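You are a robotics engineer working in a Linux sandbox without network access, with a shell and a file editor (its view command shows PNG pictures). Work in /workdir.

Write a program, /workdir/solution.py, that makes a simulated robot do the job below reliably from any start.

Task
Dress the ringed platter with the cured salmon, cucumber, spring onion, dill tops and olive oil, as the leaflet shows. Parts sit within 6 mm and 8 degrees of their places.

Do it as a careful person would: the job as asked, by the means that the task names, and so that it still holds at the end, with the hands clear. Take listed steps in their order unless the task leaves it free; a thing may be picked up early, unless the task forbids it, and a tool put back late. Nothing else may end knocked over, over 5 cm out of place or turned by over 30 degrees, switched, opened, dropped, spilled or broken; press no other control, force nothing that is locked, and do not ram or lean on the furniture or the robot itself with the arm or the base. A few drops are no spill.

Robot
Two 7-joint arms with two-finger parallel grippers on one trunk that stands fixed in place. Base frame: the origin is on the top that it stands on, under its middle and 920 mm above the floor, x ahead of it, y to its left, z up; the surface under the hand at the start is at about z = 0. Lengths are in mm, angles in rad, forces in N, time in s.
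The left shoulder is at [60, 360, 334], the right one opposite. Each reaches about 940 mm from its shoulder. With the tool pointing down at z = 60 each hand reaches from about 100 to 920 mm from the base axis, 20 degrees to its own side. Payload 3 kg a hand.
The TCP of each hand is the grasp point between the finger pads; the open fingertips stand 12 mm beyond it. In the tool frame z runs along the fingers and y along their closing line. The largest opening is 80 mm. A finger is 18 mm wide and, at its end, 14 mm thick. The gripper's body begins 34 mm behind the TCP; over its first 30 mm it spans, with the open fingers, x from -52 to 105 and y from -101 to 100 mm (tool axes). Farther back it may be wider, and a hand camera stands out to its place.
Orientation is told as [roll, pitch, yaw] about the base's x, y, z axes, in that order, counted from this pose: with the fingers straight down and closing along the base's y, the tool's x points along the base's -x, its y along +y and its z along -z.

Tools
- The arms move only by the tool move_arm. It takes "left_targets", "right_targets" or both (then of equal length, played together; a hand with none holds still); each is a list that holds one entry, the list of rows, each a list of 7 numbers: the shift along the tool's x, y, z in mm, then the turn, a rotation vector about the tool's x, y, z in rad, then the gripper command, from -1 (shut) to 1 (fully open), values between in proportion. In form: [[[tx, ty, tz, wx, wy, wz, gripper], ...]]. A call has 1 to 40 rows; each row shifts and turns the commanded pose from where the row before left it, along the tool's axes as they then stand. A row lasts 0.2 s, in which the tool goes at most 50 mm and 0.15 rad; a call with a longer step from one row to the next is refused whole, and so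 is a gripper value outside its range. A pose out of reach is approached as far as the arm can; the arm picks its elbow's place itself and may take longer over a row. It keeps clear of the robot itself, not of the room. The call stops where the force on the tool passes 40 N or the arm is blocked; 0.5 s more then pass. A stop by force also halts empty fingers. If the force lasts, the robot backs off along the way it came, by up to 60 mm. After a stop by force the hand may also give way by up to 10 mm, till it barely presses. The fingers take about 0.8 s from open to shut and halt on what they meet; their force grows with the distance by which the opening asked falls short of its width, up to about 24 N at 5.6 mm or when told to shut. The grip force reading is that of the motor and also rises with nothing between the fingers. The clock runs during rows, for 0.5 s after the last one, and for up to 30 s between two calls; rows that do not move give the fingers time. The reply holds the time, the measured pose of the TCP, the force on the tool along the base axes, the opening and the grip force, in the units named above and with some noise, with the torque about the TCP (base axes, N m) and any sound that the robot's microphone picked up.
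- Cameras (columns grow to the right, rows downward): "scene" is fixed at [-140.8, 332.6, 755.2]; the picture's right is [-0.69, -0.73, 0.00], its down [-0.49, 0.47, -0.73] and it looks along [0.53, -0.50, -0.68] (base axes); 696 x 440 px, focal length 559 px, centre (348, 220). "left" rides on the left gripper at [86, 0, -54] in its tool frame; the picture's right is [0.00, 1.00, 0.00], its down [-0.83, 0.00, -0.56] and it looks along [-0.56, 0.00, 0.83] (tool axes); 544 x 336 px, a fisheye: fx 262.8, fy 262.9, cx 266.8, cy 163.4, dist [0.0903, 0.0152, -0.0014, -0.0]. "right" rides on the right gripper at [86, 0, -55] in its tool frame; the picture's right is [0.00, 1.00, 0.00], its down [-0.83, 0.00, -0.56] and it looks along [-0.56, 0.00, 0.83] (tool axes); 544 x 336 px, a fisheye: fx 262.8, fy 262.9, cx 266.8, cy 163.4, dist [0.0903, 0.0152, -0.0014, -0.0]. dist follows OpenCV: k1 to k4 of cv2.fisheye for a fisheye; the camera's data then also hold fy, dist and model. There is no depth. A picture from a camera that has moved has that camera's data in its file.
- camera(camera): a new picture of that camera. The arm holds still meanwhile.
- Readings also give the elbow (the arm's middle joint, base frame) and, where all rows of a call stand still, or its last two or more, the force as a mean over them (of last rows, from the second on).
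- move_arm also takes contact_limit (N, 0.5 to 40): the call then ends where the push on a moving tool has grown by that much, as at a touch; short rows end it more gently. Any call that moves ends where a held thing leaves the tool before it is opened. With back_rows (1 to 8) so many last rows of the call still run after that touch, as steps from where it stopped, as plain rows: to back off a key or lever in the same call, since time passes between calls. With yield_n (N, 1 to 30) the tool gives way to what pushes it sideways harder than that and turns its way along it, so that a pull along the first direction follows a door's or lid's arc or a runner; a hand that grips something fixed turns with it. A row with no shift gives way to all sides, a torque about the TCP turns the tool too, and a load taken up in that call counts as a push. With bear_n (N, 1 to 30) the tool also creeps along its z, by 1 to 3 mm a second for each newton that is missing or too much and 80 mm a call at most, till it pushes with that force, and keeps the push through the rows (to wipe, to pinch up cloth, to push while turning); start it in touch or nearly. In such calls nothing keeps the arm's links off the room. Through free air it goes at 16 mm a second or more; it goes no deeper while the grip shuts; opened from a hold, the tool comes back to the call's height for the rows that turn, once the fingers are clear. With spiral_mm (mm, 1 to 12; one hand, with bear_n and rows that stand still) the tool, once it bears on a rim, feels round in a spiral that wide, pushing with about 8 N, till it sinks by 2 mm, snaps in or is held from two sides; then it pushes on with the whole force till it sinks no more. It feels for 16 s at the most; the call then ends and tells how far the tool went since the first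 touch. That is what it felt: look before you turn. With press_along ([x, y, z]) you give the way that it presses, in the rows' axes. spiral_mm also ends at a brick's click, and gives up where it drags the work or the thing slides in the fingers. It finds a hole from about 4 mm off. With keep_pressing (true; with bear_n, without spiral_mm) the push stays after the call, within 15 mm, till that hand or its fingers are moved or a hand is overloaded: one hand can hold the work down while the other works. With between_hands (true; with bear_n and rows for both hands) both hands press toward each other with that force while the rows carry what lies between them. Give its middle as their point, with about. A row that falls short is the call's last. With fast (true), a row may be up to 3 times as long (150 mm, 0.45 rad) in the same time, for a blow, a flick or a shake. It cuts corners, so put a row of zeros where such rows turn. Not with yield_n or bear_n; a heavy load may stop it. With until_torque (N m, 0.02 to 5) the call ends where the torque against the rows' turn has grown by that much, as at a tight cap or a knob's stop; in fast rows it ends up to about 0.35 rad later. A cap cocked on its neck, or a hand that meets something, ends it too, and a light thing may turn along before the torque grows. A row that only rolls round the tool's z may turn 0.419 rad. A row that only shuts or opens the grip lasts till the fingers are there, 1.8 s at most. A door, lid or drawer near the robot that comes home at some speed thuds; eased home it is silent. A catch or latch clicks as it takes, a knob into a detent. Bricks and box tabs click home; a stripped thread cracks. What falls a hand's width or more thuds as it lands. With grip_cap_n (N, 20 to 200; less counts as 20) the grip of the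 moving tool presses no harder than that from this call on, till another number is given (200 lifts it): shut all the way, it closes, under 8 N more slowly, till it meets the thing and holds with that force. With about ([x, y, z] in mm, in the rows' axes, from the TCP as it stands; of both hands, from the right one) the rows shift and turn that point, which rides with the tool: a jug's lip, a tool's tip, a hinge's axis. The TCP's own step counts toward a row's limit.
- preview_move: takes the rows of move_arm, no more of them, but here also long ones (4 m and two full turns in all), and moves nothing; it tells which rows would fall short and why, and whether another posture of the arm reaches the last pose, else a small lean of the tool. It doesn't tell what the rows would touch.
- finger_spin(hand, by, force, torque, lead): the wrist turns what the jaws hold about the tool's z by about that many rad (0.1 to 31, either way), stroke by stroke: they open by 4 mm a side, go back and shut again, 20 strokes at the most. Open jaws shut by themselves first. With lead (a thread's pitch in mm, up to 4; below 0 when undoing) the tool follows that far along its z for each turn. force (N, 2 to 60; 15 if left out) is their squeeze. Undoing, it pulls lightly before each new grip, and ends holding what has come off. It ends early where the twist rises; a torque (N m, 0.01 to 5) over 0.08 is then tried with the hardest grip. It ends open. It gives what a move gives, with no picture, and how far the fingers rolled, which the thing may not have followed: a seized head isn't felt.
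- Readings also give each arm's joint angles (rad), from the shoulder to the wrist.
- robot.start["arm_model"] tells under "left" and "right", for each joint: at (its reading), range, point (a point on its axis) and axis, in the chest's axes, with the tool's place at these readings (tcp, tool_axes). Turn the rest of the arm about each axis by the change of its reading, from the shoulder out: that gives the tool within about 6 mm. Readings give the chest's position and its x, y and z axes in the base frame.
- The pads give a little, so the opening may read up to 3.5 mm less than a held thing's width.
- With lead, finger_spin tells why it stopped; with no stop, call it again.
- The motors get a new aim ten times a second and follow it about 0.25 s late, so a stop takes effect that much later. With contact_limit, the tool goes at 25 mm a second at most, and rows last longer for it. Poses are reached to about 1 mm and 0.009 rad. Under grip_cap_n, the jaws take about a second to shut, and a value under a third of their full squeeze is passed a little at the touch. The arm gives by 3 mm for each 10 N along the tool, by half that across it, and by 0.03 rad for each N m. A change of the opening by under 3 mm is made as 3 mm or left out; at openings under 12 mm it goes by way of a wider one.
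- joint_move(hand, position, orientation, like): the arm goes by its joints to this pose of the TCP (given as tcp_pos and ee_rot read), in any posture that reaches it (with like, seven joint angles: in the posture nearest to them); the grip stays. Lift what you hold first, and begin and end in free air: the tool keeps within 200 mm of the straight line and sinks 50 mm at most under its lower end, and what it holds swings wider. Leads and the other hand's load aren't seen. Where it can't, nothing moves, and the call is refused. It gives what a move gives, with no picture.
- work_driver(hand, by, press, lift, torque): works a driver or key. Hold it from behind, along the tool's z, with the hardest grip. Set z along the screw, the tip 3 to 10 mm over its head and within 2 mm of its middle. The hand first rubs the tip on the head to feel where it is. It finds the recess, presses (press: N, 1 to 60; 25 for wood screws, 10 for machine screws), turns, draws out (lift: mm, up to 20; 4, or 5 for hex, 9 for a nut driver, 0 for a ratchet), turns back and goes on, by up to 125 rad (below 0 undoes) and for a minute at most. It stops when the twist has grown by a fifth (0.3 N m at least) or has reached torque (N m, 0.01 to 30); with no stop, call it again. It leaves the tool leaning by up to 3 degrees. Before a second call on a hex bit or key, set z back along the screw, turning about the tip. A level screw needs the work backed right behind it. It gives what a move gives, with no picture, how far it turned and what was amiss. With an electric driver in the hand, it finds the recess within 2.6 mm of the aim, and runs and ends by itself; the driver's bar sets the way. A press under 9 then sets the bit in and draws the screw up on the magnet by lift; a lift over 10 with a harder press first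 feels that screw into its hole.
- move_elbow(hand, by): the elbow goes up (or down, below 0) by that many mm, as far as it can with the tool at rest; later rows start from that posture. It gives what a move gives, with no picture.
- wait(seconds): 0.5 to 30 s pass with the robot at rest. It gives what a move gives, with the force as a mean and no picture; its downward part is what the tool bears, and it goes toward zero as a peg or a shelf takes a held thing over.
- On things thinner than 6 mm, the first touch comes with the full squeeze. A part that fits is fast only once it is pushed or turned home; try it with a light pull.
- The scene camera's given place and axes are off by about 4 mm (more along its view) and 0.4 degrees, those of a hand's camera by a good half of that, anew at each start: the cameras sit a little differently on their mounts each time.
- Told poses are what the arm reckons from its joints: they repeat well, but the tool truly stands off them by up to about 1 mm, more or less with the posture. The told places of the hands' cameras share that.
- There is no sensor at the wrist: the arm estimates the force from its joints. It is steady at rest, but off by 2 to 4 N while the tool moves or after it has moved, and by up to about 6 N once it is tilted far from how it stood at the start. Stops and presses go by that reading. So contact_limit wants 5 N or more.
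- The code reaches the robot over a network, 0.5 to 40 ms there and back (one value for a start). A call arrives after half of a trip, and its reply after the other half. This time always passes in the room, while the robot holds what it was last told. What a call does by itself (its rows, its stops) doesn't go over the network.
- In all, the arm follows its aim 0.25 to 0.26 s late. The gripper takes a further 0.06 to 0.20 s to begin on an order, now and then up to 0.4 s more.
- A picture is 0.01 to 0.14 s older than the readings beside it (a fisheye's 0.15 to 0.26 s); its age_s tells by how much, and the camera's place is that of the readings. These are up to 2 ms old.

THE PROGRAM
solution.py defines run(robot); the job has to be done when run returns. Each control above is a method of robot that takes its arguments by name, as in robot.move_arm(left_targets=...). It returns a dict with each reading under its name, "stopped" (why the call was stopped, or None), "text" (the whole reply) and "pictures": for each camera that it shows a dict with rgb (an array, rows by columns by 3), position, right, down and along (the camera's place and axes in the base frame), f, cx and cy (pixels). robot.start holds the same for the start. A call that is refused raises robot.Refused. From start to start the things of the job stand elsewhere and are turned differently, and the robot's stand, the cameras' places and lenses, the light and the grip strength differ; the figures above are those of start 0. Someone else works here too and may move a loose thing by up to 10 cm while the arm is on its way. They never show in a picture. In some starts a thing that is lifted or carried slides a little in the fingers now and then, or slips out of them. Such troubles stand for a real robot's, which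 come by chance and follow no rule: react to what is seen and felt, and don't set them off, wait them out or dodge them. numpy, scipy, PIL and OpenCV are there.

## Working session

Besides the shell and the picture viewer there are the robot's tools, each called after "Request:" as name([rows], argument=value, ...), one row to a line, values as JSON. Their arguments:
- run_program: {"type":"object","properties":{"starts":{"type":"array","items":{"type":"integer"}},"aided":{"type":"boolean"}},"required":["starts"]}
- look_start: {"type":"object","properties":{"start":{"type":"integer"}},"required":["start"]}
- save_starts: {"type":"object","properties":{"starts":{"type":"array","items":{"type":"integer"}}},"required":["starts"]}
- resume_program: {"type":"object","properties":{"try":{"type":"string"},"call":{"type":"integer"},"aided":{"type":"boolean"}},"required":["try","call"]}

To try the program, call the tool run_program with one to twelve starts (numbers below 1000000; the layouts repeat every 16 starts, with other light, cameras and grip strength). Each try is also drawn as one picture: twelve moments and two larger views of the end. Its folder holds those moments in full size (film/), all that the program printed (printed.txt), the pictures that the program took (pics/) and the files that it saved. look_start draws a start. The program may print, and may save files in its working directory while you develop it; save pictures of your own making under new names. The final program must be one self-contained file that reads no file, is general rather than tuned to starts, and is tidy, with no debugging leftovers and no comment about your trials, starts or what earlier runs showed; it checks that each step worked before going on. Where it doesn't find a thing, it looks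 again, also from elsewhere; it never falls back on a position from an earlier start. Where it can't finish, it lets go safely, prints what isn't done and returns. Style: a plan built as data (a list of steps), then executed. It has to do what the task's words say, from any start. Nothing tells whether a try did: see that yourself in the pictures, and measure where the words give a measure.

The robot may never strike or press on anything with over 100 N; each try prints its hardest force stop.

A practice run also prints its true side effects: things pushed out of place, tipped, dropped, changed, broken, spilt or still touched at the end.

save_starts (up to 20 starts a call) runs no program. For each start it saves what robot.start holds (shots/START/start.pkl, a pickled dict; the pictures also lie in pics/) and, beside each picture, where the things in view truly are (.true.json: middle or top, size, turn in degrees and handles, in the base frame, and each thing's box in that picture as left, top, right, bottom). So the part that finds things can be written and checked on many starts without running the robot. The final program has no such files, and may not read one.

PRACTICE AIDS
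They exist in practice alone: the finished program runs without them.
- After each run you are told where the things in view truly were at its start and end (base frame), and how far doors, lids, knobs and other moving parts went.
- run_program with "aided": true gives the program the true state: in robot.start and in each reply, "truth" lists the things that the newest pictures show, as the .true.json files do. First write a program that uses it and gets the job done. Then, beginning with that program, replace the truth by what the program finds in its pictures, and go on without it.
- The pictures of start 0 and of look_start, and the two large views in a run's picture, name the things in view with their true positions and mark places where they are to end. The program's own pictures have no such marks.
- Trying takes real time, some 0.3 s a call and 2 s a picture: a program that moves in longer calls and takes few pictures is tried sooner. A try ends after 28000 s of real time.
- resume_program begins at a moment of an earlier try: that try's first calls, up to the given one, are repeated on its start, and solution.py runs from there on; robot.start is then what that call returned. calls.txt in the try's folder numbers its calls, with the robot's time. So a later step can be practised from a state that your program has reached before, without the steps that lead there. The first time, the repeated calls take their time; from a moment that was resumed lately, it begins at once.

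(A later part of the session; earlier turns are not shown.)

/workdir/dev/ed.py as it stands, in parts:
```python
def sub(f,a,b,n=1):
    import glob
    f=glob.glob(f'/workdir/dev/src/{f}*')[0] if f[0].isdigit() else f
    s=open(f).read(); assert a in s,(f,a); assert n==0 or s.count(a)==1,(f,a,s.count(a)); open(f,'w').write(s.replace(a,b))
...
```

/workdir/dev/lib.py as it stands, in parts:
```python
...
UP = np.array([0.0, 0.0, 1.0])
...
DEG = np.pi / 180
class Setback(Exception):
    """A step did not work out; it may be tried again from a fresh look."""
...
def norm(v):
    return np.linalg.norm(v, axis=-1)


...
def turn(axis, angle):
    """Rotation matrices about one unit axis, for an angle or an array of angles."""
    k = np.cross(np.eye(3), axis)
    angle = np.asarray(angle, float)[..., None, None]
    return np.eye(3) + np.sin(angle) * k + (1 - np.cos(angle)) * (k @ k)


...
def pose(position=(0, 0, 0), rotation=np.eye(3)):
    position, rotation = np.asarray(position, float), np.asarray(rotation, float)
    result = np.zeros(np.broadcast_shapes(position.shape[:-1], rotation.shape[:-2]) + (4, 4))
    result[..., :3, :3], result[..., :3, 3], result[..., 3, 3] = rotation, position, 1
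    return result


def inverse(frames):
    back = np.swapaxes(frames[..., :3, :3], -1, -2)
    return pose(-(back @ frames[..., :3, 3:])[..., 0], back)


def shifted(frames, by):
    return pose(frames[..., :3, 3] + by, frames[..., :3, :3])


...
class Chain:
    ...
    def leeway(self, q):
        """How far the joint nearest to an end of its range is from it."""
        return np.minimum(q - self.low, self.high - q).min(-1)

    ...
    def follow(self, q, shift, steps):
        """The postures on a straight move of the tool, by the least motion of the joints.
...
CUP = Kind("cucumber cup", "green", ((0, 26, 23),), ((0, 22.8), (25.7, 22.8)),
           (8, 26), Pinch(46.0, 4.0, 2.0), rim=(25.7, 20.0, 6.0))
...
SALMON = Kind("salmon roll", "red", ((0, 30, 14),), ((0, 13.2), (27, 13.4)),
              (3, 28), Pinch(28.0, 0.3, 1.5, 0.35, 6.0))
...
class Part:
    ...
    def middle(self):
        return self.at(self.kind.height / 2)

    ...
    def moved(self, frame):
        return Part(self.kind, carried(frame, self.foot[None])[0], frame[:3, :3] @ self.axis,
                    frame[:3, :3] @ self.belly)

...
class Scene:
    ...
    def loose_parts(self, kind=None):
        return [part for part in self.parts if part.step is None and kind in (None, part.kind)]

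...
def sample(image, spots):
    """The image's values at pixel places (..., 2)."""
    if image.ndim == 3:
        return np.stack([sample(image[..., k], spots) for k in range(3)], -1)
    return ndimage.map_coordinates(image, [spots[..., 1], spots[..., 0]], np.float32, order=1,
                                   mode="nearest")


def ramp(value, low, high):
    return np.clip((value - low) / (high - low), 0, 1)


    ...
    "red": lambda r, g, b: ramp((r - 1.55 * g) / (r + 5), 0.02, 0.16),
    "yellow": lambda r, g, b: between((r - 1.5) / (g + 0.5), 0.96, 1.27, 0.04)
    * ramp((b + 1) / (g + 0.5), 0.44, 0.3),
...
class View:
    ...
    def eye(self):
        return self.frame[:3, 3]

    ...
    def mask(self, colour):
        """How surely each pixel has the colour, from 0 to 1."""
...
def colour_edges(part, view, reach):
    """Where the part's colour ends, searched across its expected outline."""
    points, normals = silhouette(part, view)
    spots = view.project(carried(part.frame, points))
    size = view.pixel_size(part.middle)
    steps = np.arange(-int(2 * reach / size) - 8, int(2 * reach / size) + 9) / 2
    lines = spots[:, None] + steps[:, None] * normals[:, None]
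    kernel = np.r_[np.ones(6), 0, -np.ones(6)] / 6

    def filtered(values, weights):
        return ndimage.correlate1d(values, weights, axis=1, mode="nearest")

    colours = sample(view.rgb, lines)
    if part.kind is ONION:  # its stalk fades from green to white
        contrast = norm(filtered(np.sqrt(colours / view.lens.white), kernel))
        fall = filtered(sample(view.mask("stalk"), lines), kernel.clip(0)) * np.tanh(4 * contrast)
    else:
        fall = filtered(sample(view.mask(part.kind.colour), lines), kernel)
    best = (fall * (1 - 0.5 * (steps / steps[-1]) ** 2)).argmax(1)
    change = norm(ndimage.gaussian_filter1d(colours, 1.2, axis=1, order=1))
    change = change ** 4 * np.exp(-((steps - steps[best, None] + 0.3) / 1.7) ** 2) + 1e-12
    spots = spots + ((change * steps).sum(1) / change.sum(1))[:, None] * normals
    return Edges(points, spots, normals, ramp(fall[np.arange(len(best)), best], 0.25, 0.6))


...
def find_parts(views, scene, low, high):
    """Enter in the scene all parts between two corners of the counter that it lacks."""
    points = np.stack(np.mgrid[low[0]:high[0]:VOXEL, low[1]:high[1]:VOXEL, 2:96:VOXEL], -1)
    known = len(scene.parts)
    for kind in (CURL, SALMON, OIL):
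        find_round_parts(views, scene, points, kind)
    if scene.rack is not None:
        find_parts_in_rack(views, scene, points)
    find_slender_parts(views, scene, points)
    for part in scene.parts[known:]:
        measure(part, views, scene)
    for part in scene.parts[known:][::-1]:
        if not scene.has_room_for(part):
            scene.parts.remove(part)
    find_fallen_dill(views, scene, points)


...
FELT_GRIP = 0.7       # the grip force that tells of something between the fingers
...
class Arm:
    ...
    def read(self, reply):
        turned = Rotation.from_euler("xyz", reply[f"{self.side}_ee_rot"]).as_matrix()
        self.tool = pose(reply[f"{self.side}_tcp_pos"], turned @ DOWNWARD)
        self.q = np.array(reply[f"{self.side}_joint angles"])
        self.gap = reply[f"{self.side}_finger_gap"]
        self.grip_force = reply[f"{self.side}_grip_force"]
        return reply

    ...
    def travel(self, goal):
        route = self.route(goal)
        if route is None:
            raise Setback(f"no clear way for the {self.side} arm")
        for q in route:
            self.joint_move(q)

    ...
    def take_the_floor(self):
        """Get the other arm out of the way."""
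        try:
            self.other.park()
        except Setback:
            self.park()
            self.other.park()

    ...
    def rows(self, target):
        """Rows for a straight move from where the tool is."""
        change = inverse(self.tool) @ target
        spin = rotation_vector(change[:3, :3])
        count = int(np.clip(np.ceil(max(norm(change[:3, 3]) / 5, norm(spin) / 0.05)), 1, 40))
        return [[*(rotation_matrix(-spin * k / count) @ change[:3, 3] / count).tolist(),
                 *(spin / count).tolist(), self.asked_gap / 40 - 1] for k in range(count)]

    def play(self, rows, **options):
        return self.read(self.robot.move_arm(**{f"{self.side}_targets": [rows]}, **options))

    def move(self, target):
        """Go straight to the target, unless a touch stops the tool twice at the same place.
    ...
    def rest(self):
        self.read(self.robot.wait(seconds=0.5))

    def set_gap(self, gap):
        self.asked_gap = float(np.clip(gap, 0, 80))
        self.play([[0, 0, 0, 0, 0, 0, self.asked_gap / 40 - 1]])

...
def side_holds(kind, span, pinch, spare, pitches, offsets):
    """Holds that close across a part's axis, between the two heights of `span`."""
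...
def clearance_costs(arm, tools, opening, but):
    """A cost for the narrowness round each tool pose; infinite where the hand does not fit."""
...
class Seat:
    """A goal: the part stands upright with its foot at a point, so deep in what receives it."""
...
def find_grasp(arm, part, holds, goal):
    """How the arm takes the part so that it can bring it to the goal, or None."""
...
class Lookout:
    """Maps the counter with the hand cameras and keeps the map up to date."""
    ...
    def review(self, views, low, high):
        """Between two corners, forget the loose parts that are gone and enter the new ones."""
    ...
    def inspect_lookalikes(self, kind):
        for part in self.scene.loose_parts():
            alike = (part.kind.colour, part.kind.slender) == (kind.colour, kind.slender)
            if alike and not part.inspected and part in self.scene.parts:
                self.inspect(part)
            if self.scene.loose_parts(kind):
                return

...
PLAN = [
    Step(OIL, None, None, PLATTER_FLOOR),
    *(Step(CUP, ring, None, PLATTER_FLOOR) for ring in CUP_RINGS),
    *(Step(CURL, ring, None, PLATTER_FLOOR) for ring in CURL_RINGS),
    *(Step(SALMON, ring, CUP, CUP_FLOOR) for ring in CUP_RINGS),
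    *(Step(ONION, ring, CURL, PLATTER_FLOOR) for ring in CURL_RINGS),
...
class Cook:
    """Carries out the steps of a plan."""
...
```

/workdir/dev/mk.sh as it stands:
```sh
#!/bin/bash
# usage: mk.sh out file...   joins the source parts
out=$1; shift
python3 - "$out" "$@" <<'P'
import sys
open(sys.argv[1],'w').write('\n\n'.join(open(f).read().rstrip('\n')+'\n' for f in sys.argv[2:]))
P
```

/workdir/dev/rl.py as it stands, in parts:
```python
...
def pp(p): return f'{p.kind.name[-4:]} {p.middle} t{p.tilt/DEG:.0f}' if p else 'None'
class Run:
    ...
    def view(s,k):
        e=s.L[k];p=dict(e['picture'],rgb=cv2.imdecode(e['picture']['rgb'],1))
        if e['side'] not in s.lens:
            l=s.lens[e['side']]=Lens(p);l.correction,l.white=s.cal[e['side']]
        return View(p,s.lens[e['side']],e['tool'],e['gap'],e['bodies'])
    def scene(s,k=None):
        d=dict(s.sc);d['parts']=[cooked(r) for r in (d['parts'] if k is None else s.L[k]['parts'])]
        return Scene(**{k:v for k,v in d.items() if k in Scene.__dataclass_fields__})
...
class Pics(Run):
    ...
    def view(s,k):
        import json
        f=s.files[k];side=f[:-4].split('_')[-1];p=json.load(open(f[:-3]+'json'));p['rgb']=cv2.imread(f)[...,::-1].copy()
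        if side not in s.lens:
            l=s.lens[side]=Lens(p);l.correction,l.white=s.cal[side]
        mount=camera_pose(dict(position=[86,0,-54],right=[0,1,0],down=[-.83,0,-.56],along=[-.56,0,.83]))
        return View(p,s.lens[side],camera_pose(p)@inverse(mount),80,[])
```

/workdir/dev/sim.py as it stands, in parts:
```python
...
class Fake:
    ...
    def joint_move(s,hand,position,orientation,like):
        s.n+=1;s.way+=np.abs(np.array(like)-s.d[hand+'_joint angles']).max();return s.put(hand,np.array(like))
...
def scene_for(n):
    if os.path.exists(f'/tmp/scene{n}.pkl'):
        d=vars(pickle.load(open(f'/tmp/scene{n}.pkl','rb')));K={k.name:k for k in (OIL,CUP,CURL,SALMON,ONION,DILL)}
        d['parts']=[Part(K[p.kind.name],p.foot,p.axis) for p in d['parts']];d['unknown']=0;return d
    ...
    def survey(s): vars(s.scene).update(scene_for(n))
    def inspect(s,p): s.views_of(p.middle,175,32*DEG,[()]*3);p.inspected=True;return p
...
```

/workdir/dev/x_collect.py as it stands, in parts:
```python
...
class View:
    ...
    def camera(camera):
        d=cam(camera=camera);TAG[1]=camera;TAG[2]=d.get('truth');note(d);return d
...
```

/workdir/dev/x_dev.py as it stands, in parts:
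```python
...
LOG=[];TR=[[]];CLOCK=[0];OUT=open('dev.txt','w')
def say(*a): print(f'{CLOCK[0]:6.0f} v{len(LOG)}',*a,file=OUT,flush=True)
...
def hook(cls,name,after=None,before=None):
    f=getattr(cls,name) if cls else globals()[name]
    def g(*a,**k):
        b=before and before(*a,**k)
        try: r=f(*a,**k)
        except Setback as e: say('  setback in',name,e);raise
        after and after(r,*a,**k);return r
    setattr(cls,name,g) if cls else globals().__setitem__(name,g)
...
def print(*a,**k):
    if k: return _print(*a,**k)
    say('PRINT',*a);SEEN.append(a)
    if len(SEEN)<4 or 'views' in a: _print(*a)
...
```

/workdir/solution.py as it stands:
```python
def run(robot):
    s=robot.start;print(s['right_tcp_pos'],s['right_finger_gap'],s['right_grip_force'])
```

Request:
resume_program(try="073_start288", call=988)

```text
start 288: the program ran to its end; ended at 1274 s after 0 calls; force stops 0; side effects: none; picture: runs/080_start288/film.png
truly, at the start (base frame, mm): ringed platter middle [350.0, -220.0, 7.0], turned -90.0 degrees; cucumber cup middle [212.0, 59.0, 21.0], turned -90.0 degrees; salmon roll middle [254.0, -463.0, 23.0], turned -114.0 degrees; dill top middle [574.0, 72.0, 6.0], turned 127.0 degrees; cucumber ribbon curl middle [411.0, 10.0, 14.0], turned 14.0 degrees; spring onion brush middle [495.0, 38.0, 37.0], turned -90.0 degrees; cucumber cup middle [322.0, -66.0, 17.0], turned -176.0 degrees; salmon roll middle [186.0, -335.0, 14.0], turned 8.0 degrees; dill top middle [501.0, -139.0, 6.0], turned 79.0 degrees; cucumber ribbon curl middle [193.0, -112.0, 19.0], turned 158.0 degrees; spring onion brush middle [495.0, -26.0, 37.0], turned -90.0 degrees; cucumber cup middle [181.0, -247.0, 13.0], turned 95.0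 degrees; salmon roll middle [469.0, -391.0, 15.0], turned 18.0 degrees; dill top middle [493.0, -328.0, 6.0], turned 35.0 degrees; cucumber ribbon curl middle [345.0, -1.0, 14.0], turned 5.0 degrees; spring onion brush middle [495.0, -90.0, 37.0], turned -90.0 degrees
truly, at the end (base frame, mm): ringed platter middle [350.0, -220.0, 7.0], turned -90.0 degrees; cucumber cup middle [315.0, -163.0, 22.0], turned -77.0 degrees; salmon roll middle [319.0, -280.0, 33.0], turned -58.0 degrees; dill top middle [574.0, 72.0, 6.0], turned 127.0 degrees; cucumber ribbon curl middle [384.0, -279.0, 23.0], turned -12.0 degrees; spring onion brush middle [386.0, -279.0, 41.0], turned -118.0 degrees; cucumber cup middle [317.0, -280.0, 22.0], turned 61.0 degrees; salmon roll middle [316.0, -164.0, 33.0], turned -167.0 degrees; dill top middle [463.0, -483.0, 6.0], turned 14.0 degrees; cucumber ribbon curl middle [283.0, -220.0, 23.0], turned -110.0 degrees; spring onion brush middle [282.0, -221.0, 41.0], turned 89.0 degrees; cucumber cup middle [421.0, -220.0, 22.0], turned -88.0 degrees; salmon roll middle [423.0, -221.0, 33.0], turned 53.0 degrees; dill top middle [493.0, -328.0, 6.0], turned 35.0 degrees; cucumber ribbon curl middle [385.0, -162.0, 23.0], turned -10.0 degrees; spring onion brush middle [385.0, -162.0, 41.0], turned -100.0 degrees
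[428.3, -218.9, 100.1] 31.2 0.1
```

```bash
cd /workdir; cp dev/final_073.py solution.py; cd dev; cat t136.py; cat > t142.py <<'E'
"grips of an experiment: last closing and what the force did afterwards"
import glob,re,sys,numpy as np,collections
T=collections.defaultdict(list)
for f in sorted(glob.glob(f'/workdir/runs/{sys.argv[1]}_*/dev.txt')):
    S=[];on=False
    for l in open(f):
        if ' == ' in l: on='salmon' in l;S=[]
        m=re.search(r'squeeze ask (\S+) gap (\S+) F (\S+)',l)
        if m and on and float(m.group(1))<33: S.append(tuple(map(float,m.groups())))
        if 'FORCES' in l and S:
            F=np.array(l.split('FORCES')[1].split(),float);s=S[-1]
            T[('deep' if s[1]<s[0]-.6 else 'plain',round(s[0]*2)/2)].append((F.mean(),F[len(F)//2:].mean(),len(F)));S=[]
for k in sorted(T):
    a=np.array(T[k]);print(k,len(a),'mean F pct',np.percentile(a[:,1],[5,25,50,75,95]).round(2),'low',(a[:,1]<.5).sum())
E
python3 t142.py 074
```

```text
import glob,re,sys,numpy as np
rows=[]
for f in sorted(glob.glob(f'/workdir/runs/{sys.argv[1]}*/dev.txt')):
    run=f.split('/')[-2][-3:];on=False;cur=None
    for l in open(f):
        if ' == ' in l: on='salmon' in l;out='out:' in l
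        if not on: continue
        if ' plan ' in l:
            cur=dict(run=run+' '+l.split()[1],out=out,plan=re.sub(r'.*plan |cost \S+ ','',l.strip()),sq=[],ev=[],F=[]);rows.append(cur)
        m=re.search(r'squeeze ask (\S+) gap (\S+) F (\S+)',l)
        if m and cur: cur['sq'].append(tuple(map(float,m.groups())))
        if 'FORCES' in l and cur: cur['F']+=list(map(float,l.split('FORCES')[1].split()))
        if 'PRINT' in l and cur and cur['sq']: cur['ev'].append(l.split(': ')[-1].strip()[:18])
rows=[r for r in rows if r['sq']]
print(len(rows),'grips; pulses',sum(max(s[2] for s in r['sq'])>6 for r in rows),'deep',sum(r['sq'][-1][1]<r['sq'][-1][0]-.6 for r in rows))
for r in rows:
    if max(s[2] for s in r['sq'])>6 or any('slip' in e or 'shift' in e or 'not sit' in e for e in r['ev']) or r['F'] and max(r['F'])>6:
        print(r['run'],'out'*r['out'],r['plan'][:-7],' '.join('%.1f/%.1f/%.1f'%s for s in r['sq'][-4:]),'|',*r['F'][:6],r['ev'][:1])
print(np.histogram([min(r['F']) for r in rows if r['F'] and not r['ev']],[0,.25,.45,.65,.85,1.25,2,9])[0])
('deep', 26.0) 3 mean F pct [0.11 0.12 0.15 1.3  2.23] low 2
('deep', 26.5) 4 mean F pct [2.07 2.08 2.48 3.01 3.36] low 0
('deep', 27.0) 18 mean F pct [1.79 2.06 2.22 2.44 2.76] low 0
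('deep', 27.5) 67 mean F pct [1.72 2.07 2.23 2.44 2.78] low 2
('deep', 28.0) 1 mean F pct [2.3 2.3 2.3 2.3 2.3] low 0
('plain', 25.5) 5 mean F pct [0.58 0.65 0.75 1.38 1.88] low 0
('plain', 26.0) 7 mean F pct [0.85 1.13 1.19 1.7  1.81] low 0
('plain', 26.5) 19 mean F pct [0.65 0.97 1.17 1.46 1.92] low 1
('plain', 27.0) 56 mean F pct [0.74 1.02 1.27 1.49 1.76] low 2
('plain', 27.5) 129 mean F pct [0.48 0.85 1.02 1.23 1.63] low 7
('plain', 28.0) 2 mean F pct [0.07 0.08 0.08 0.09 0.1 ] low 2
('plain', 28.5) 4 mean F pct [0.87 0.95 1.03 1.06 1.07] low 0
('plain', 29.0) 2 mean F pct [1.23 1.74 2.38 3.02 3.54] low 0
('plain', 29.5) 1 mean F pct [1.73 1.73 1.73 1.73 1.73] low 0
```

```bash
cd /workdir/dev; cat > e.py <<'E'
from ed import *
sub('40','''    "yellow": lambda''','''    "flank": lambda r, g, b: ramp((r - 1.1 * g) / (r + 5), 0, 0.35),
    "yellow": lambda''')
sub('52','''    else:
        fall = filtered(sample(view.mask(part.kind.colour), lines), kernel)
''','''    else:  # a roll's flanks mirror a pale board
        colour = "flank" if part.kind is SALMON else part.kind.colour
        fall = filtered(sample(view.mask(colour), lines), kernel)
''')
sub('80','''        scene.parts.remove(part)
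        self.review(views, middle[:2] - 125''','''        for other in scene.loose_parts():  # from afar, one part can pass for several
            if other is part or not other.inspected and norm(other.middle - middle) < 30:
                scene.parts.remove(other)
        self.review(views, middle[:2] - 125''')
sub('80','''        for part in self.scene.loose_parts():
            alike = (part.kind.colour, part.kind.slender) == (kind.colour, kind.slender)
            if alike and not part.inspected and part in self.scene.parts:
''','''        alike = [part for part in self.scene.loose_parts() if part.kind.colour == kind.colour]
        for part in sorted(alike, key=lambda p: p.kind.slender != kind.slender):
            if not part.inspected and part in self.scene.parts:
''')
E
python3 e.py; ./mk.sh lib.py src/*.py; cat src/70_grasp.py
```

```text
# ---------------------------------------------------------------- choosing a grasp

FINGER_MARGIN, HAND_MARGIN = 1.0, 4.0

# A tool pose, the posture at the free point above it, and the way from that pose to that point.
Approach = namedtuple("Approach", "tool posture way cost")
# Tool poses in a part's frame with their costs, how to close on it, and the opening that passes it.
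Holds = namedtuple("Holds", "frames costs pinch opening")
# How a hand takes a part, and for which goal.
Grasp = namedtuple("Grasp", "arm approach holds goal cost")


def side_holds(kind, span, pinch, spare, pitches, offsets):
    """Holds that close across a part's axis, between the two heights of `span`."""
    low, high = span
    pitch, height, offset = (grid.ravel() for grid in np.meshgrid(
        np.array(pitches) * DEG, np.arange(high + 6, low + 4, -2.7), offsets))
    frames = pose(np.c_[offset, 0 * offset, height], attitude(0, pitch))
    x, _, z = np.moveaxis(carried(inverse(frames), UP * np.arange(low, high + 1)[:, None]), -1, 0)
    contact = ((np.abs(x) < 8) & (z > -7.5) & (z < 10)).sum(-1)
    costs = 3 * ramp(contact, 15, 0) + np.abs(offset) / 5
    if kind.slender:
        costs += np.abs(height - (low + high) / 2) / 6
    hand = beads(HAND_CAPSULES)
    room = Part(kind, np.zeros(3), UP).distance(carried(frames, hand[:, :3])) - hand[:, 3]
    keep = (contact >= 6) & (room.min(-1) > 5)
    return Holds(frames[keep], costs[keep], pinch, pinch.width + spare)


def seating_holds(kind):
    """Holds that leave a part's lower end free and in sight."""
    if kind.slender:
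        return side_holds(kind, kind.handle, kind.pinch, 14.0, range(-54, 19, 6), range(-4, 5, 2))
    return side_holds(kind, kind.handle, kind.pinch, 10.0, range(-60, 61, 6), range(-8, 9, 4))


def handle_holds(kind):
    return side_holds(kind, kind.handle, kind.pinch, 10.0, range(-90, 91, 6), range(-8, 9, 4))


def head_holds(part):
    """Holds that close level on the bushy head of a lying part, also askew to its stem."""
    kind = part.kind
    middle = pose(np.mean(kind.handle) * UP - UP)
    options = [(side * part.tilt, skew * DEG, lean * DEG, short) for side in (-1, 1)
               for skew in np.r_[-54:-19:8, 0, 22:55:8] for lean in range(-48, 49, 8)
               for short in (0, 2, 4, 6)]
    frames = [middle @ pose(rotation=attitude(0, pitch) @ DOWNWARD @ attitude(skew, lean))
              @ pose(-short * UP) for pitch, skew, lean, short in options]
    costs = [2 * skew ** 2 + 3 * skew ** 8 + (short / 4) ** 2 for _, skew, _, short in options]
    pinch = kind.pinch._replace(width=kind.pinch.width + 2)
    return Holds(np.array(frames), np.array(costs), pinch, pinch.width + 5)


def stem_holds(span):
    """Holds on the bare stem of a dill top."""
    return side_holds(DILL, span, Pinch(4.0, 0.6, 1.2, 0.2, 12.0), 7.0,
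                      np.r_[-114:-41:12, 42:115:12], np.r_[-9.5:-3:1.5, 0, 3.5:10:1.5])


def end_holds(kind):
    """Holds that close on the two ends of a round part."""
    axes = np.array([[0, 1, 0], [0, 0, 1], [1, 0, 0.0]]).T
    shifts = np.array([(-short, aside, kind.height / 2 - 0.5)
                       for short in range(0, 13, 3) for aside in range(-9, 10, 3)])
    frames = np.concatenate([pose(shifts, axes), pose(shifts, axes @ turn(UP, np.pi))])
    pinch = kind.pinch._replace(width=kind.height + 1)
    return Holds(frames, 2 + norm(frames[:, :2, 3]) / 7, pinch, kind.height + 10.0)


def centred(load):
    """A part in the tool frame, as the closing fingers have pushed it between them."""
    height = np.clip((4 * UP - load.foot) @ load.axis, 0, load.kind.height)
    if abs(load.axis[1]) > 0.9:
        height = load.kind.height / 2
    return replace(load, foot=load.foot - load.at(height) * [0, 1, 0])


def clearance_costs(arm, tools, opening, but):
    """A cost for the narrowness round each tool pose; infinite where the hand does not fit."""
    costs = np.full(len(tools), np.inf)
    lowest = carried(tools, finger_points(opening))[..., 2].min(-1)
    fits = np.flatnonzero(lowest > FINGER_MARGIN)
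    fits = fits[arm.column_gap(tools[fits]) > BODY_MARGIN - 3]
    if len(fits):
        fingers, body = arm.hand_gaps(tools[fits], opening, but)
        costs[fits] = np.where((fingers > FINGER_MARGIN) & (body > HAND_MARGIN),
                               1.2 * ramp(fingers, 4, 1) + 0.8 * ramp(body, 16, 4), np.inf)
    return costs


def find_approach(arm, tools, costs, opening, load_of, but, start=None):
    """The cheapest of the tool poses that the arm can reach in a straight move, or None.

    If the arm is to bring the load along, `start` is the posture that it comes from.
    """
    for q, index in arm.ranked_postures(tools, costs, EASY_POSTURE if start is None else start):
        free = (arm.body_gap(q, arm.other.parked) > BODY_MARGIN) & (arm.link_gap(q) > 8)
        if start is not None:
            room = spill_room(arm.chain.tool_pose(np.linspace(start, q, 5)), load_of(tools[0]))
            free &= room.min(0) > np.minimum(room[0], 0) - 1
        for posture, k in list(zip(q[free], index[free]))[::4]:
            tool, load = tools[k], load_of(tools[k])
            rise = unit(UP - tool[2, 1] * tool[:3, 1])
            overhung = arm.scene.distance(tool[None, :3, 3] + 25 * UP, but)[0] < 5
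            for way in [rise] + [-tool[:3, 2]] * int(overhung or arm.column_gap(tool) < 80):
                lengths = np.arange(55, 140, 10)
                room = arm.travel_room(shifted(tool, way * lengths[:, None]), load, but)
                way = way * lengths[np.argmax(room > 0)]
                (track,), (good,) = arm.chain.follow(posture[None], way, 5)
                passing = shifted(tool, way * np.array([0.1, 0.25, 0.5, 0.75])[:, None])
                if (good and room.max() > 0
                        and arm.body_gap(track, arm.other.parked).min() > BODY_MARGIN
                        and np.isfinite(clearance_costs(arm, passing, opening, but)).all()):
                    strain = 3 * max(0.35 - arm.chain.leeway(track).min(), 0)
                    return Approach(tool, track[-1], way, costs[k] + strain)
    return None


@dataclass
class Seat:
    """A goal: the part stands upright with its foot at a point, so deep in what receives it."""
    foot: np.ndarray
    depth: float
    facing: np.ndarray = None  # where its belly should be
    cost = 0.0

    def tools(self, arm, load, count=36):
        """Tool poses that bring the load there, and the cost of each.

        Those are cheap in which the two hands' cameras can look at it across each other.
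        """
        upright = swing(DOWNWARD @ load.axis, UP) @ DOWNWARD
        rotations = turn(UP, np.arange(count) * 2 * np.pi / count) @ upright
        tools = pose(self.foot - rotations @ load.foot, rotations)
        watched_from = unit((arm.other.chain.shoulder - self.foot) * [1, 1, 0])
        crossing = np.abs(rotations[:, :, 1] @ watched_from)
        in_the_way = ramp(-rotations[:, :, 2] @ watched_from, 0.1, 0.6)
        costs = lean_costs(tools) + 1.5 * ramp(crossing, 0.85, 0.3) + 3 * in_the_way
        if self.facing is not None:
            costs += 8 * ramp(rotations @ load.belly @ self.facing, 0.75, -1)
        return tools, costs


@dataclass
class Stopover:
    """A goal: the part stands or lies on a free spot, from where it is easier to take."""
    spots: np.ndarray
    standing: bool
    cost = 5.0

    def tools(self, arm, load, count=12):
        kind = load.kind
        leans = np.arange(-42, 43, 3) * DEG
        tilts = angle_between(attitude(0, leans) @ load.axis, UP)
        resting = 0 if self.standing else (78 if kind is DILL else 90) * DEG
        fall = np.abs(tilts - resting)
        costs = np.where(fall < 22 * DEG, (fall / (12 * DEG)) ** 2 + (leans / 0.7) ** 2, np.inf)
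        best = np.argsort(costs)[:4]
        rotations = attitude(np.arange(count)[:, None] * 2 * np.pi / count, leans[best])
        corners = np.vstack([circle(radius, height, 16)
                             for height, radius in kind.outline + kind.crown])
        corners = carried(pose(rotation=rotations) @ load.frame, corners)
        under = (rotations @ load.middle) * [1, 1, 0] + (corners[..., 2:].min(-2) - 0.7) * UP
        spots = self.spots[:count // 4]
        tools = pose(spots[:, None, None] - under, rotations)
        behind = carried(tools, load.at(180)[None])[..., 0, :] * [1, 1, 0] + 150 * UP
        room = np.minimum(arm.scene.leaflet_distance(behind), (behind - arm.chain.shoulder)[..., 0])
        costs = costs[best] + 0.3 * np.arange(len(spots))[:, None, None] + 3 * ramp(room, 170, 80)
        return tools.reshape(-1, 4, 4), costs.ravel()


def free_spots(arm, part):
    """Level spots with room all round that are handy for the arm, the best first."""
    scene = arm.scene
    cells = map_points(0)[::3, ::3].reshape(-1, 3)
    cells[:, 2] = scene.support(cells)
    level = np.maximum(-map_lookup(scene.boards, cells), map_lookup(scene.bare, cells) - 10)
    room = [scene.rack_distance(cells), scene.leaflet_distance(cells)]
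    room += [norm(cells[:, :2] - middle) - radius + 15 for middle, radius, _ in scene.discs()]
    room += [other.distance(cells + 15 * UP) for other in scene.parts if other is not part]
    room = np.min(room, 0)
    reach = norm((cells - arm.chain.shoulder)[:, :2])
    need = part.kind.height / 2 + 12
    score = np.minimum(room, 100) + np.minimum(level, need + 15) - np.abs(reach - 430) / 6
    score[(level < need) | (room < need + 12) | (reach < 270)] = -np.inf
    score[(cells[:, 0] < arm.chain.shoulder[0] + 130) | ~scene.in_work_area(cells, 90)] = -np.inf
    spots = []
    while len(spots) < 3 and np.isfinite(score.max()):
        spots.append(cells[score.argmax()])
        score[norm(cells - spots[-1]) < 70] = -np.inf
    return np.reshape(spots, (-1, 3))


def find_delivery(arm, posture, load, opening, goal, but=()):
    """How the arm brings a load from that posture to the goal, or None."""
    tools, costs = goal.tools(arm, load)
    drops = np.repeat([0.5, 2.5, 4.5, 7], len(tools))
    tools = shifted(np.tile(tools, (4, 1, 1)), drops[:, None] * UP)
    costs = np.tile(costs, 4) + drops + clearance_costs(arm, tools, opening, but)
    return find_approach(arm, tools, costs, opening, lambda tool: load, but, posture)


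def lean_costs(tools):
    return (angle_between(tools[..., :3, 2], -UP) / (45 * DEG)) ** 2


def find_grasp(arm, part, holds, goal):
    """How the arm takes the part so that it can bring it to the goal, or None."""
    level = unit(np.cross(UP, part.axis + [1e-6, 0, 0]))
    frame = pose(part.foot, np.c_[np.cross(level, part.axis), level, part.axis])
    spins = np.r_[-60:61:5, 120:241:5] if part.tilt > 60 * DEG else np.arange(0, 360, 15)
    tools = frame @ pose(rotation=turn(UP, spins * DEG)) @ holds.frames[:, None]
    costs = holds.costs[:, None] + lean_costs(tools) + 4 * np.abs(tools[..., 2, 1])
    if part.kind is DILL and part.tilt < 60 * DEG:
        costs += 2 * (tools[..., :3, 1] @ part.belly) ** 2
    costs[angle_between(tools[..., :3, 2], -UP) > 66 * DEG] = np.inf
    for tool in arm.shunned:
        if norm(tool[:3, 3] - part.middle) < part.kind.height:
            costs += 3 * ramp(np.abs(tools[..., :3, :3] - tool[:3, :3]).max((-1, -2)), 0.5, 0.1)

    def load_of(tool):
        return part.moved(inverse(tool))

    totals, opening = np.full(costs.shape, np.inf), holds.opening
    waiting = [k for k in np.argsort(costs.min(1)) if np.isfinite(costs[k].min())]
    for _ in range(8):
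        while waiting and costs[waiting[0]].min() < totals.min() + 1:
            k = waiting.pop(0)
            tried = np.isfinite(costs[k])
            taking = clearance_costs(arm, tools[k, tried], opening, [part])
            if np.isfinite(taking).any():
                ends, end_costs = goal.tools(arm, load_of(tools[k, 0]), 12)
                giving = end_costs + clearance_costs(arm, ends, opening, [part])
                totals[k, tried] = costs[k, tried] + taking + giving.min(initial=np.inf)
        approach = find_approach(arm, tools.reshape(-1, 4, 4), totals.ravel(), opening, load_of,
                                 [part])
        if approach is None:
            totals[:] = np.inf
        elif find_delivery(arm, approach.posture, load_of(approach.tool), opening, goal, [part]):
            return Grasp(arm, approach, holds, goal, approach.cost + goal.cost)
        else:
            axes = inverse(tools[:, 0])[:, :3, :3] @ part.axis
            totals[angle_between(axes, load_of(approach.tool).axis) < 8 * DEG] = np.inf
    return None


def plan_grasp(arms, part, seat):
    """How best to take the part, if at all: straight to its seat, or by way of a free spot."""
    kind, best = part.kind, None
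    any_side = handle_holds(kind)
    options = [(seating_holds(kind), None)]
    if kind is DILL:
        options += [(holds, False)
                    for holds in (head_holds(part), stem_holds((16, 38)), stem_holds((0, 20)))]
    elif kind is ONION:
        options += [(any_side, False), (end_holds(kind), False)]
    else:
        options += [(any_side, True)]
        options += [(any_side, False), (end_holds(kind), False)] * int(part.tilt > 45 * DEG)
    for holds, standing in options:
        for arm in arms:
            if best is None or best.cost > (3 if standing is None else Stopover.cost + 1):
                goal = seat if standing is None else Stopover(free_spots(arm, part), standing)
                grasp = find_grasp(arm, part, holds, goal)
                if grasp and (best is None or grasp.cost + 0.5 < best.cost):
                    best = grasp
        if best and best.goal is not seat or best and standing:
            break
    return best


def plan_regrip(arms, dill):
    """How to hold a planted dill top by its head, across its belly, with room to raise it."""
    holds, grasps = seating_holds(DILL), []
    spins = turn(UP, np.arctan2(dill.belly[1], dill.belly[0]) + np.array([0, np.pi]))
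    frames = (pose(rotation=spins) @ holds.frames[:, None]).reshape(-1, 4, 4)
    tools, raised = dill.frame @ frames, pose(dill.foot) @ frames
    for arm in arms:
        costs = np.repeat(holds.costs, 2) + lean_costs(tools)
        costs += 3 * ramp(norm(dill.foot - arm.chain.shoulder), 700, 850)
        costs += sum(clearance_costs(arm, at, holds.opening, [dill]) for at in (tools, raised))
        if approach := find_approach(arm, tools, costs, holds.opening, lambda tool: None, [dill]):
            grasps.append(Grasp(arm, approach, holds, None, approach.cost))
    if not grasps:
        raise Setback("no hand gets at the dill top")
    return min(grasps, key=lambda grasp: grasp.cost)
```

```bash
cd /workdir/dev; export OMP_NUM_THREADS=1; cat > t143.py <<'E'
from rl import *
R=Pics('074_start276');P=np.array((183,3,21.))
for ks in ((81,82,83),(107,108,109)):
  for n in range(3):
    sc=R.scene();g=[p for p in sc.parts if norm(p.middle-P)<45]
    lo=Lookout([],sc);lo.views_of=lambda *a:[R.view(k) for k in ks]
    print(pp(g[n]),'->',pp(lo.inspect(g[n])),[pp(p) for p in sc.parts if norm(p.middle-P)<45])
E
python3 t143.py
cat > x_ab.py <<'E'
def EXTRA(env):
    PLAN[:]=[s for s in PLAN if s.kind in (CUP,SALMON)]
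    rng=np.random.default_rng(int(abs(env['robot'].start['pictures']['scene']['position'][0])*100))
    POL={'A':(27.7,.35,.85),'B':(28.0,.15,.9),'C':(28.0,.05,.82)}
    def squeeze(arm,key):
        gap,step,decay=POL[key];least=1.5;log=[]
        for _ in range(25):
            arm.set_gap(gap);force=arm.grip_force;log.append('%.2f/%.1f/%.1f'%(gap,arm.gap,force))
            if least<force<6:
                arm.asked_gap=min(gap,arm.gap+.8);return log
            arm.set_gap(38)
            if force>=6: arm.rest();gap+=.8
            elif force>FELT_GRIP: gap,least=gap-step,decay*least
            else: gap-=.49
            if gap<22: break
        say('AB',key,*log);raise Setback('nothing')
    FS=[]
    hook(Arm,'read',lambda r,s,*a:FS.append(s.grip_force))
    def truth(arm,p):
        env['robot'].camera(camera=arm.side);T=[t for t in TR[0] if 'salmon' in t['name'] and norm(p-t['centre'])<15]
        if not T or T[0]['tilt']>5: raise Setback('lost')
        return np.array(T[0]['centre'],float)
    def carry_out(s):
        s.lookout.survey();keys=list(rng.permutation(list(POL)));arm=s.arms[0]
        rolls=[p for p in s.scene.loose_parts(SALMON) if p.tilt<.1]
        for part in rolls:
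            key=keys.pop()
            try:
                g=find_grasp(arm,part,side_holds(SALMON,SALMON.handle,SALMON.pinch,10.,[0],[0]),Seat(part.foot,0))
                if g is None: continue
                arm.take_the_floor();arm.travel(g.approach.posture);t0=g.approach.tool;p=part.middle;q0=arm.q
                ang=np.arange(-40,41,5)*DEG;R=turn(UP,ang)@t0[:3,:3]
                R=R[(clearance_costs(arm,pose(t0[:3,3],R),42,[part])<1)&(arm.chain.leeway(q0+ang[:,None]*np.eye(7)[6])>.05)&(arm.chain.leeway(q0-ang[:,None]*np.eye(7)[6])>.05)]
                if not len(R): continue
                high=arm.chain.follow(q0[None],UP*130+[40,0,0],5)[0][0][-1];arm.set_gap(38);n=0
                say('ROLL',key,p,len(R));builtins_print(key,p.round(),end=' ')
                for n in range(22):
                    p=truth(arm,p);t=pose(p+t0[:3,3]-part.middle+rng.normal(size=3)*[.6,.6,0],R[rng.integers(len(R))])
                    arm.play(arm.rows(shifted(t,25*UP)));arm.move(t)
                    log=squeeze(arm,key);FS.clear()
                    arm.move(shifted(t,30*UP));arm.load=Part(SALMON,p-15*UP,UP).moved(inverse(t))
                    try: arm.joint_move(high);arm.joint_move(q0)
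                    finally: arm.load=None;say('AB',key,*log,'|',*FS)
                    t=pose(t0[:3,3]+.7*UP,R[rng.integers(len(R))])
                    arm.play(arm.rows(shifted(t,15*UP)));arm.move(t);say('END',*FS[-3:]);arm.set_gap(38);arm.play(arm.rows(shifted(t,25*UP)))
            except Setback as e: say('FAIL',e);builtins_print('fail',end=' ')
            arm.set_gap(50);arm.move(shifted(arm.tool,50*UP));arm.set_gap(80)
    Cook.carry_out=carry_out;Cook.shortcomings=lambda s:[]
    hook(Cook,'step_back',lambda r,s:LOG.clear())
builtins_print=_print
E
./mk.sh ../solution.py src/*.py x_dev.py x_ab.py; python3 -c "import ast;ast.parse(open('../solution.py').read())"; cat sim.py | head -60
```

```text
rush [183.   -1.8  25.1] t72 ->  cup [182.6   3.   21. ] t0 [' cup [182.6   3.   21. ] t0']
rush [169.7  -1.6  34.9] t122 ->  cup [182.6   3.   21. ] t0 [' cup [182.6   3.   21. ] t0']
rush [187.9  18.3  41.8] t135 -> rush [192.2  16.6  36.1] t139 [' cup [182.6   3.   21. ] t0', 'rush [192.2  16.6  36.1] t139']
rush [183.   -1.8  25.1] t72 ->  cup [182.6   2.9  21. ] t0 [' cup [182.6   2.9  21. ] t0']
rush [169.7  -1.6  34.9] t122 ->  cup [182.6   2.9  21. ] t0 [' cup [182.6   2.9  21. ] t0']
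rush [187.9  18.3  41.8] t135 -> None [' cup [182.6   2.9  21. ] t0']
"kinematic stand-in that runs the whole plan on a mapped scene, without pictures"
import sys,time,pickle,os,glob,lib
from lib import *
np.set_printoptions(precision=1,suppress=True,linewidth=200)
class Fake:
    class Refused(Exception): pass
    def __init__(s,n):
        s.start=pickle.load(open(f'/workdir/shots/{n%16}/start.pkl','rb'));s.d=dict(s.start,stopped=None);s.way=0;s.n=0
        s.C={k:Chain(s.start['arm_model'][k],np.array([0,0,334.])) for k in ('left','right')}
    def put(s,h,q):
        t=s.C[h].tool_pose(q);s.d.update({h+'_tcp_pos':t[:3,3],h+'_ee_rot':Rotation.from_matrix(t[:3,:3]@DOWNWARD).as_euler('xyz'),h+'_joint angles':q});return s.d
    def joint_move(s,hand,position,orientation,like):
        s.n+=1;s.way+=np.abs(np.array(like)-s.d[hand+'_joint angles']).max();return s.put(hand,np.array(like))
    def move_arm(s,contact_limit=None,**k):
        (key,(rows,)),=k.items();h=key.split('_')[0];c=s.C[h];q=np.array(s.d[h+'_joint angles']);t=c.tool_pose(q)
        for r in rows:
            t=t@pose(r[:3],rotation_matrix(r[3:6]))
            def err(q): d=inverse(t)@c.tool_pose(q);return np.r_[d[:3,3]/1000,rotation_vector(d[:3,:3])]
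            for _ in range(2): e=err(q);J=np.array([err(q+1e-5*x)-e for x in np.eye(7)]).T/1e-5;q=q-np.linalg.pinv(J,1e-3)@e
            if c.leeway(q)<0: s.note('joint limit')
        s.d[h+'_finger_gap']=40*(r[6]+1);return s.put(h,q)
    def wait(s,seconds): return s.d
def scene_for(n):
    if os.path.exists(f'/tmp/scene{n}.pkl'):
        d=vars(pickle.load(open(f'/tmp/scene{n}.pkl','rb')));K={k.name:k for k in (OIL,CUP,CURL,SALMON,ONION,DILL)}
        d['parts']=[Part(K[p.kind.name],p.foot,p.axis) for p in d['parts']];d['unknown']=0;return d
def one(n):
    out=[f'== {n}'];rb=Fake(n);rb.note=out.append;lib.print=lambda s,*a:out.append(s+str(a)) if s not in out[-3:] and 'to be seen' not in s and 'Not done' not in s else 0
    def survey(s): vars(s.scene).update(scene_for(n))
    def inspect(s,p): s.views_of(p.middle,175,32*DEG,[()]*3);p.inspected=True;return p
    class V:
        def __init__(s,a): s.eye=(a.tool@a.mount)[:3,3]
    Lookout.survey,Lookout.inspect,Lookout.sweep=survey,inspect,lambda s:0
    Arm.look=lambda s:V(s);Arm.has_grip=lambda s:True;Arm.squeeze=lambda s,h:s.set_gap(h.pinch.width)
    lib.fit=lambda g,*a,**k:(g,1);lib.is_gone=lambda *a:False;lib.register=lib.centre_on_top=lib.agreeing_edges=lambda *a:True
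    def verify(s,p,step,*a): p.step=step;return True
    Cook.verify=verify;lib.measure_seated=lambda *a:True
    if not hasattr(Cook,'pw'): Cook.pw,Cook.co=Cook.post_watcher,Cook.attempt
    W=[];T=[]
    def pw(s,arm,d,point,*a):
        r=s.pw(arm,d,point,*a);e=V(arm.other).eye-point;W.append(f"{norm(e):.0f}/{angle_between(e,UP)/DEG:.0f}/{angle_between(e*[1,1,0],(V(arm).eye-point)*[1,1,0])/DEG:.0f}");return r
    def co(s,step): t=time.time();k=rb.n;s.co(step);T.append(f'{time.time()-t:.0f}s{rb.n-k}')
    Cook.post_watcher,Cook.attempt=pw,co
    if not hasattr(lib,'pg'): lib.pg=lib.plan_grasp
    def pg(arms,p,seat):
        g=lib.pg(arms,p,seat)
        if g.goal is not seat: out.append(f'  stopover {p.kind.name} {p.middle} {p.axis} {g.arm.side} {g.cost:.1f} w{g.holds.pinch.width}')
        return g
    lib.plan_grasp=pg;lib.ATTEMPTS=2
    for f in EXTRAS: f(locals())
    run(rb);out+=[' '.join(W),' '.join(T)+f' way {rb.way:.0f}'];return '\n'.join(out[:12]+out[12:][-2:])
EXTRAS=[]
if __name__=='__main__':
    from multiprocessing import Pool
    for r in Pool(2).imap(one,[int(a) for a in sys.argv[1:]] or [16,18,19,22,23,24,25,27,28,30]): print(r,flush=True)
```

```bash
cd /tmp; export OMP_NUM_THREADS=1; cat > /workdir/dev/t144.py <<'E'
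import sim,os,importlib.util,numpy as np
os.chdir('/tmp')
sp=importlib.util.spec_from_file_location('sol','/workdir/solution.py');S=importlib.util.module_from_spec(sp);import sys;sys.modules['sol']=S;sp.loader.exec_module(S)
rb=sim.Fake(22);rb.note=print;d=sim.scene_for(22);K={k.name:k for k in (S.OIL,S.CUP,S.CURL,S.SALMON,S.ONION,S.DILL)}
d['parts']=[S.Part(K[p.kind.name],p.foot,p.axis) for p in d['parts']]
S.Lookout.survey=lambda s:vars(s.scene).update(d)
rb.camera=lambda camera:dict(rb.d,truth=[dict(name=p.kind.name,centre=list(p.middle),tilt=0) for p in d['parts']])
rb.d['right_grip_force']=1.2
S.run(rb)
E
time python3 /workdir/dev/t144.py; grep -v squeeze /tmp/dev.txt | head -8 | cut -c1-200; grep -c AB /tmp/dev.txt
```

```text
C [ 496. -595.   15.] B [ 304. -566.   23.] 0 views 11 s
     0 v0 ROLL C [ 496.1 -595.1   15. ] 17
     0 v0 AB C 28.00/28.0/1.2 27.95/27.9/1.2 27.90/27.9/1.2 | 1.2 1.2 1.2
     0 v0 END 1.2 1.2 1.2
     0 v0 AB C 28.00/28.0/1.2 27.95/27.9/1.2 27.90/27.9/1.2 | 1.2 1.2 1.2
     0 v0 END 1.2 1.2 1.2
     0 v0 AB C 28.00/28.0/1.2 27.95/27.9/1.2 27.90/27.9/1.2 | 1.2 1.2 1.2
     0 v0 END 1.2 1.2 1.2
     0 v0 AB C 28.00/28.0/1.2 27.95/27.9/1.2 27.90/27.9/1.2 | 1.2 1.2 1.2
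44
real	0m11.222s
user	0m11.107s
sys	0m0.112s
```

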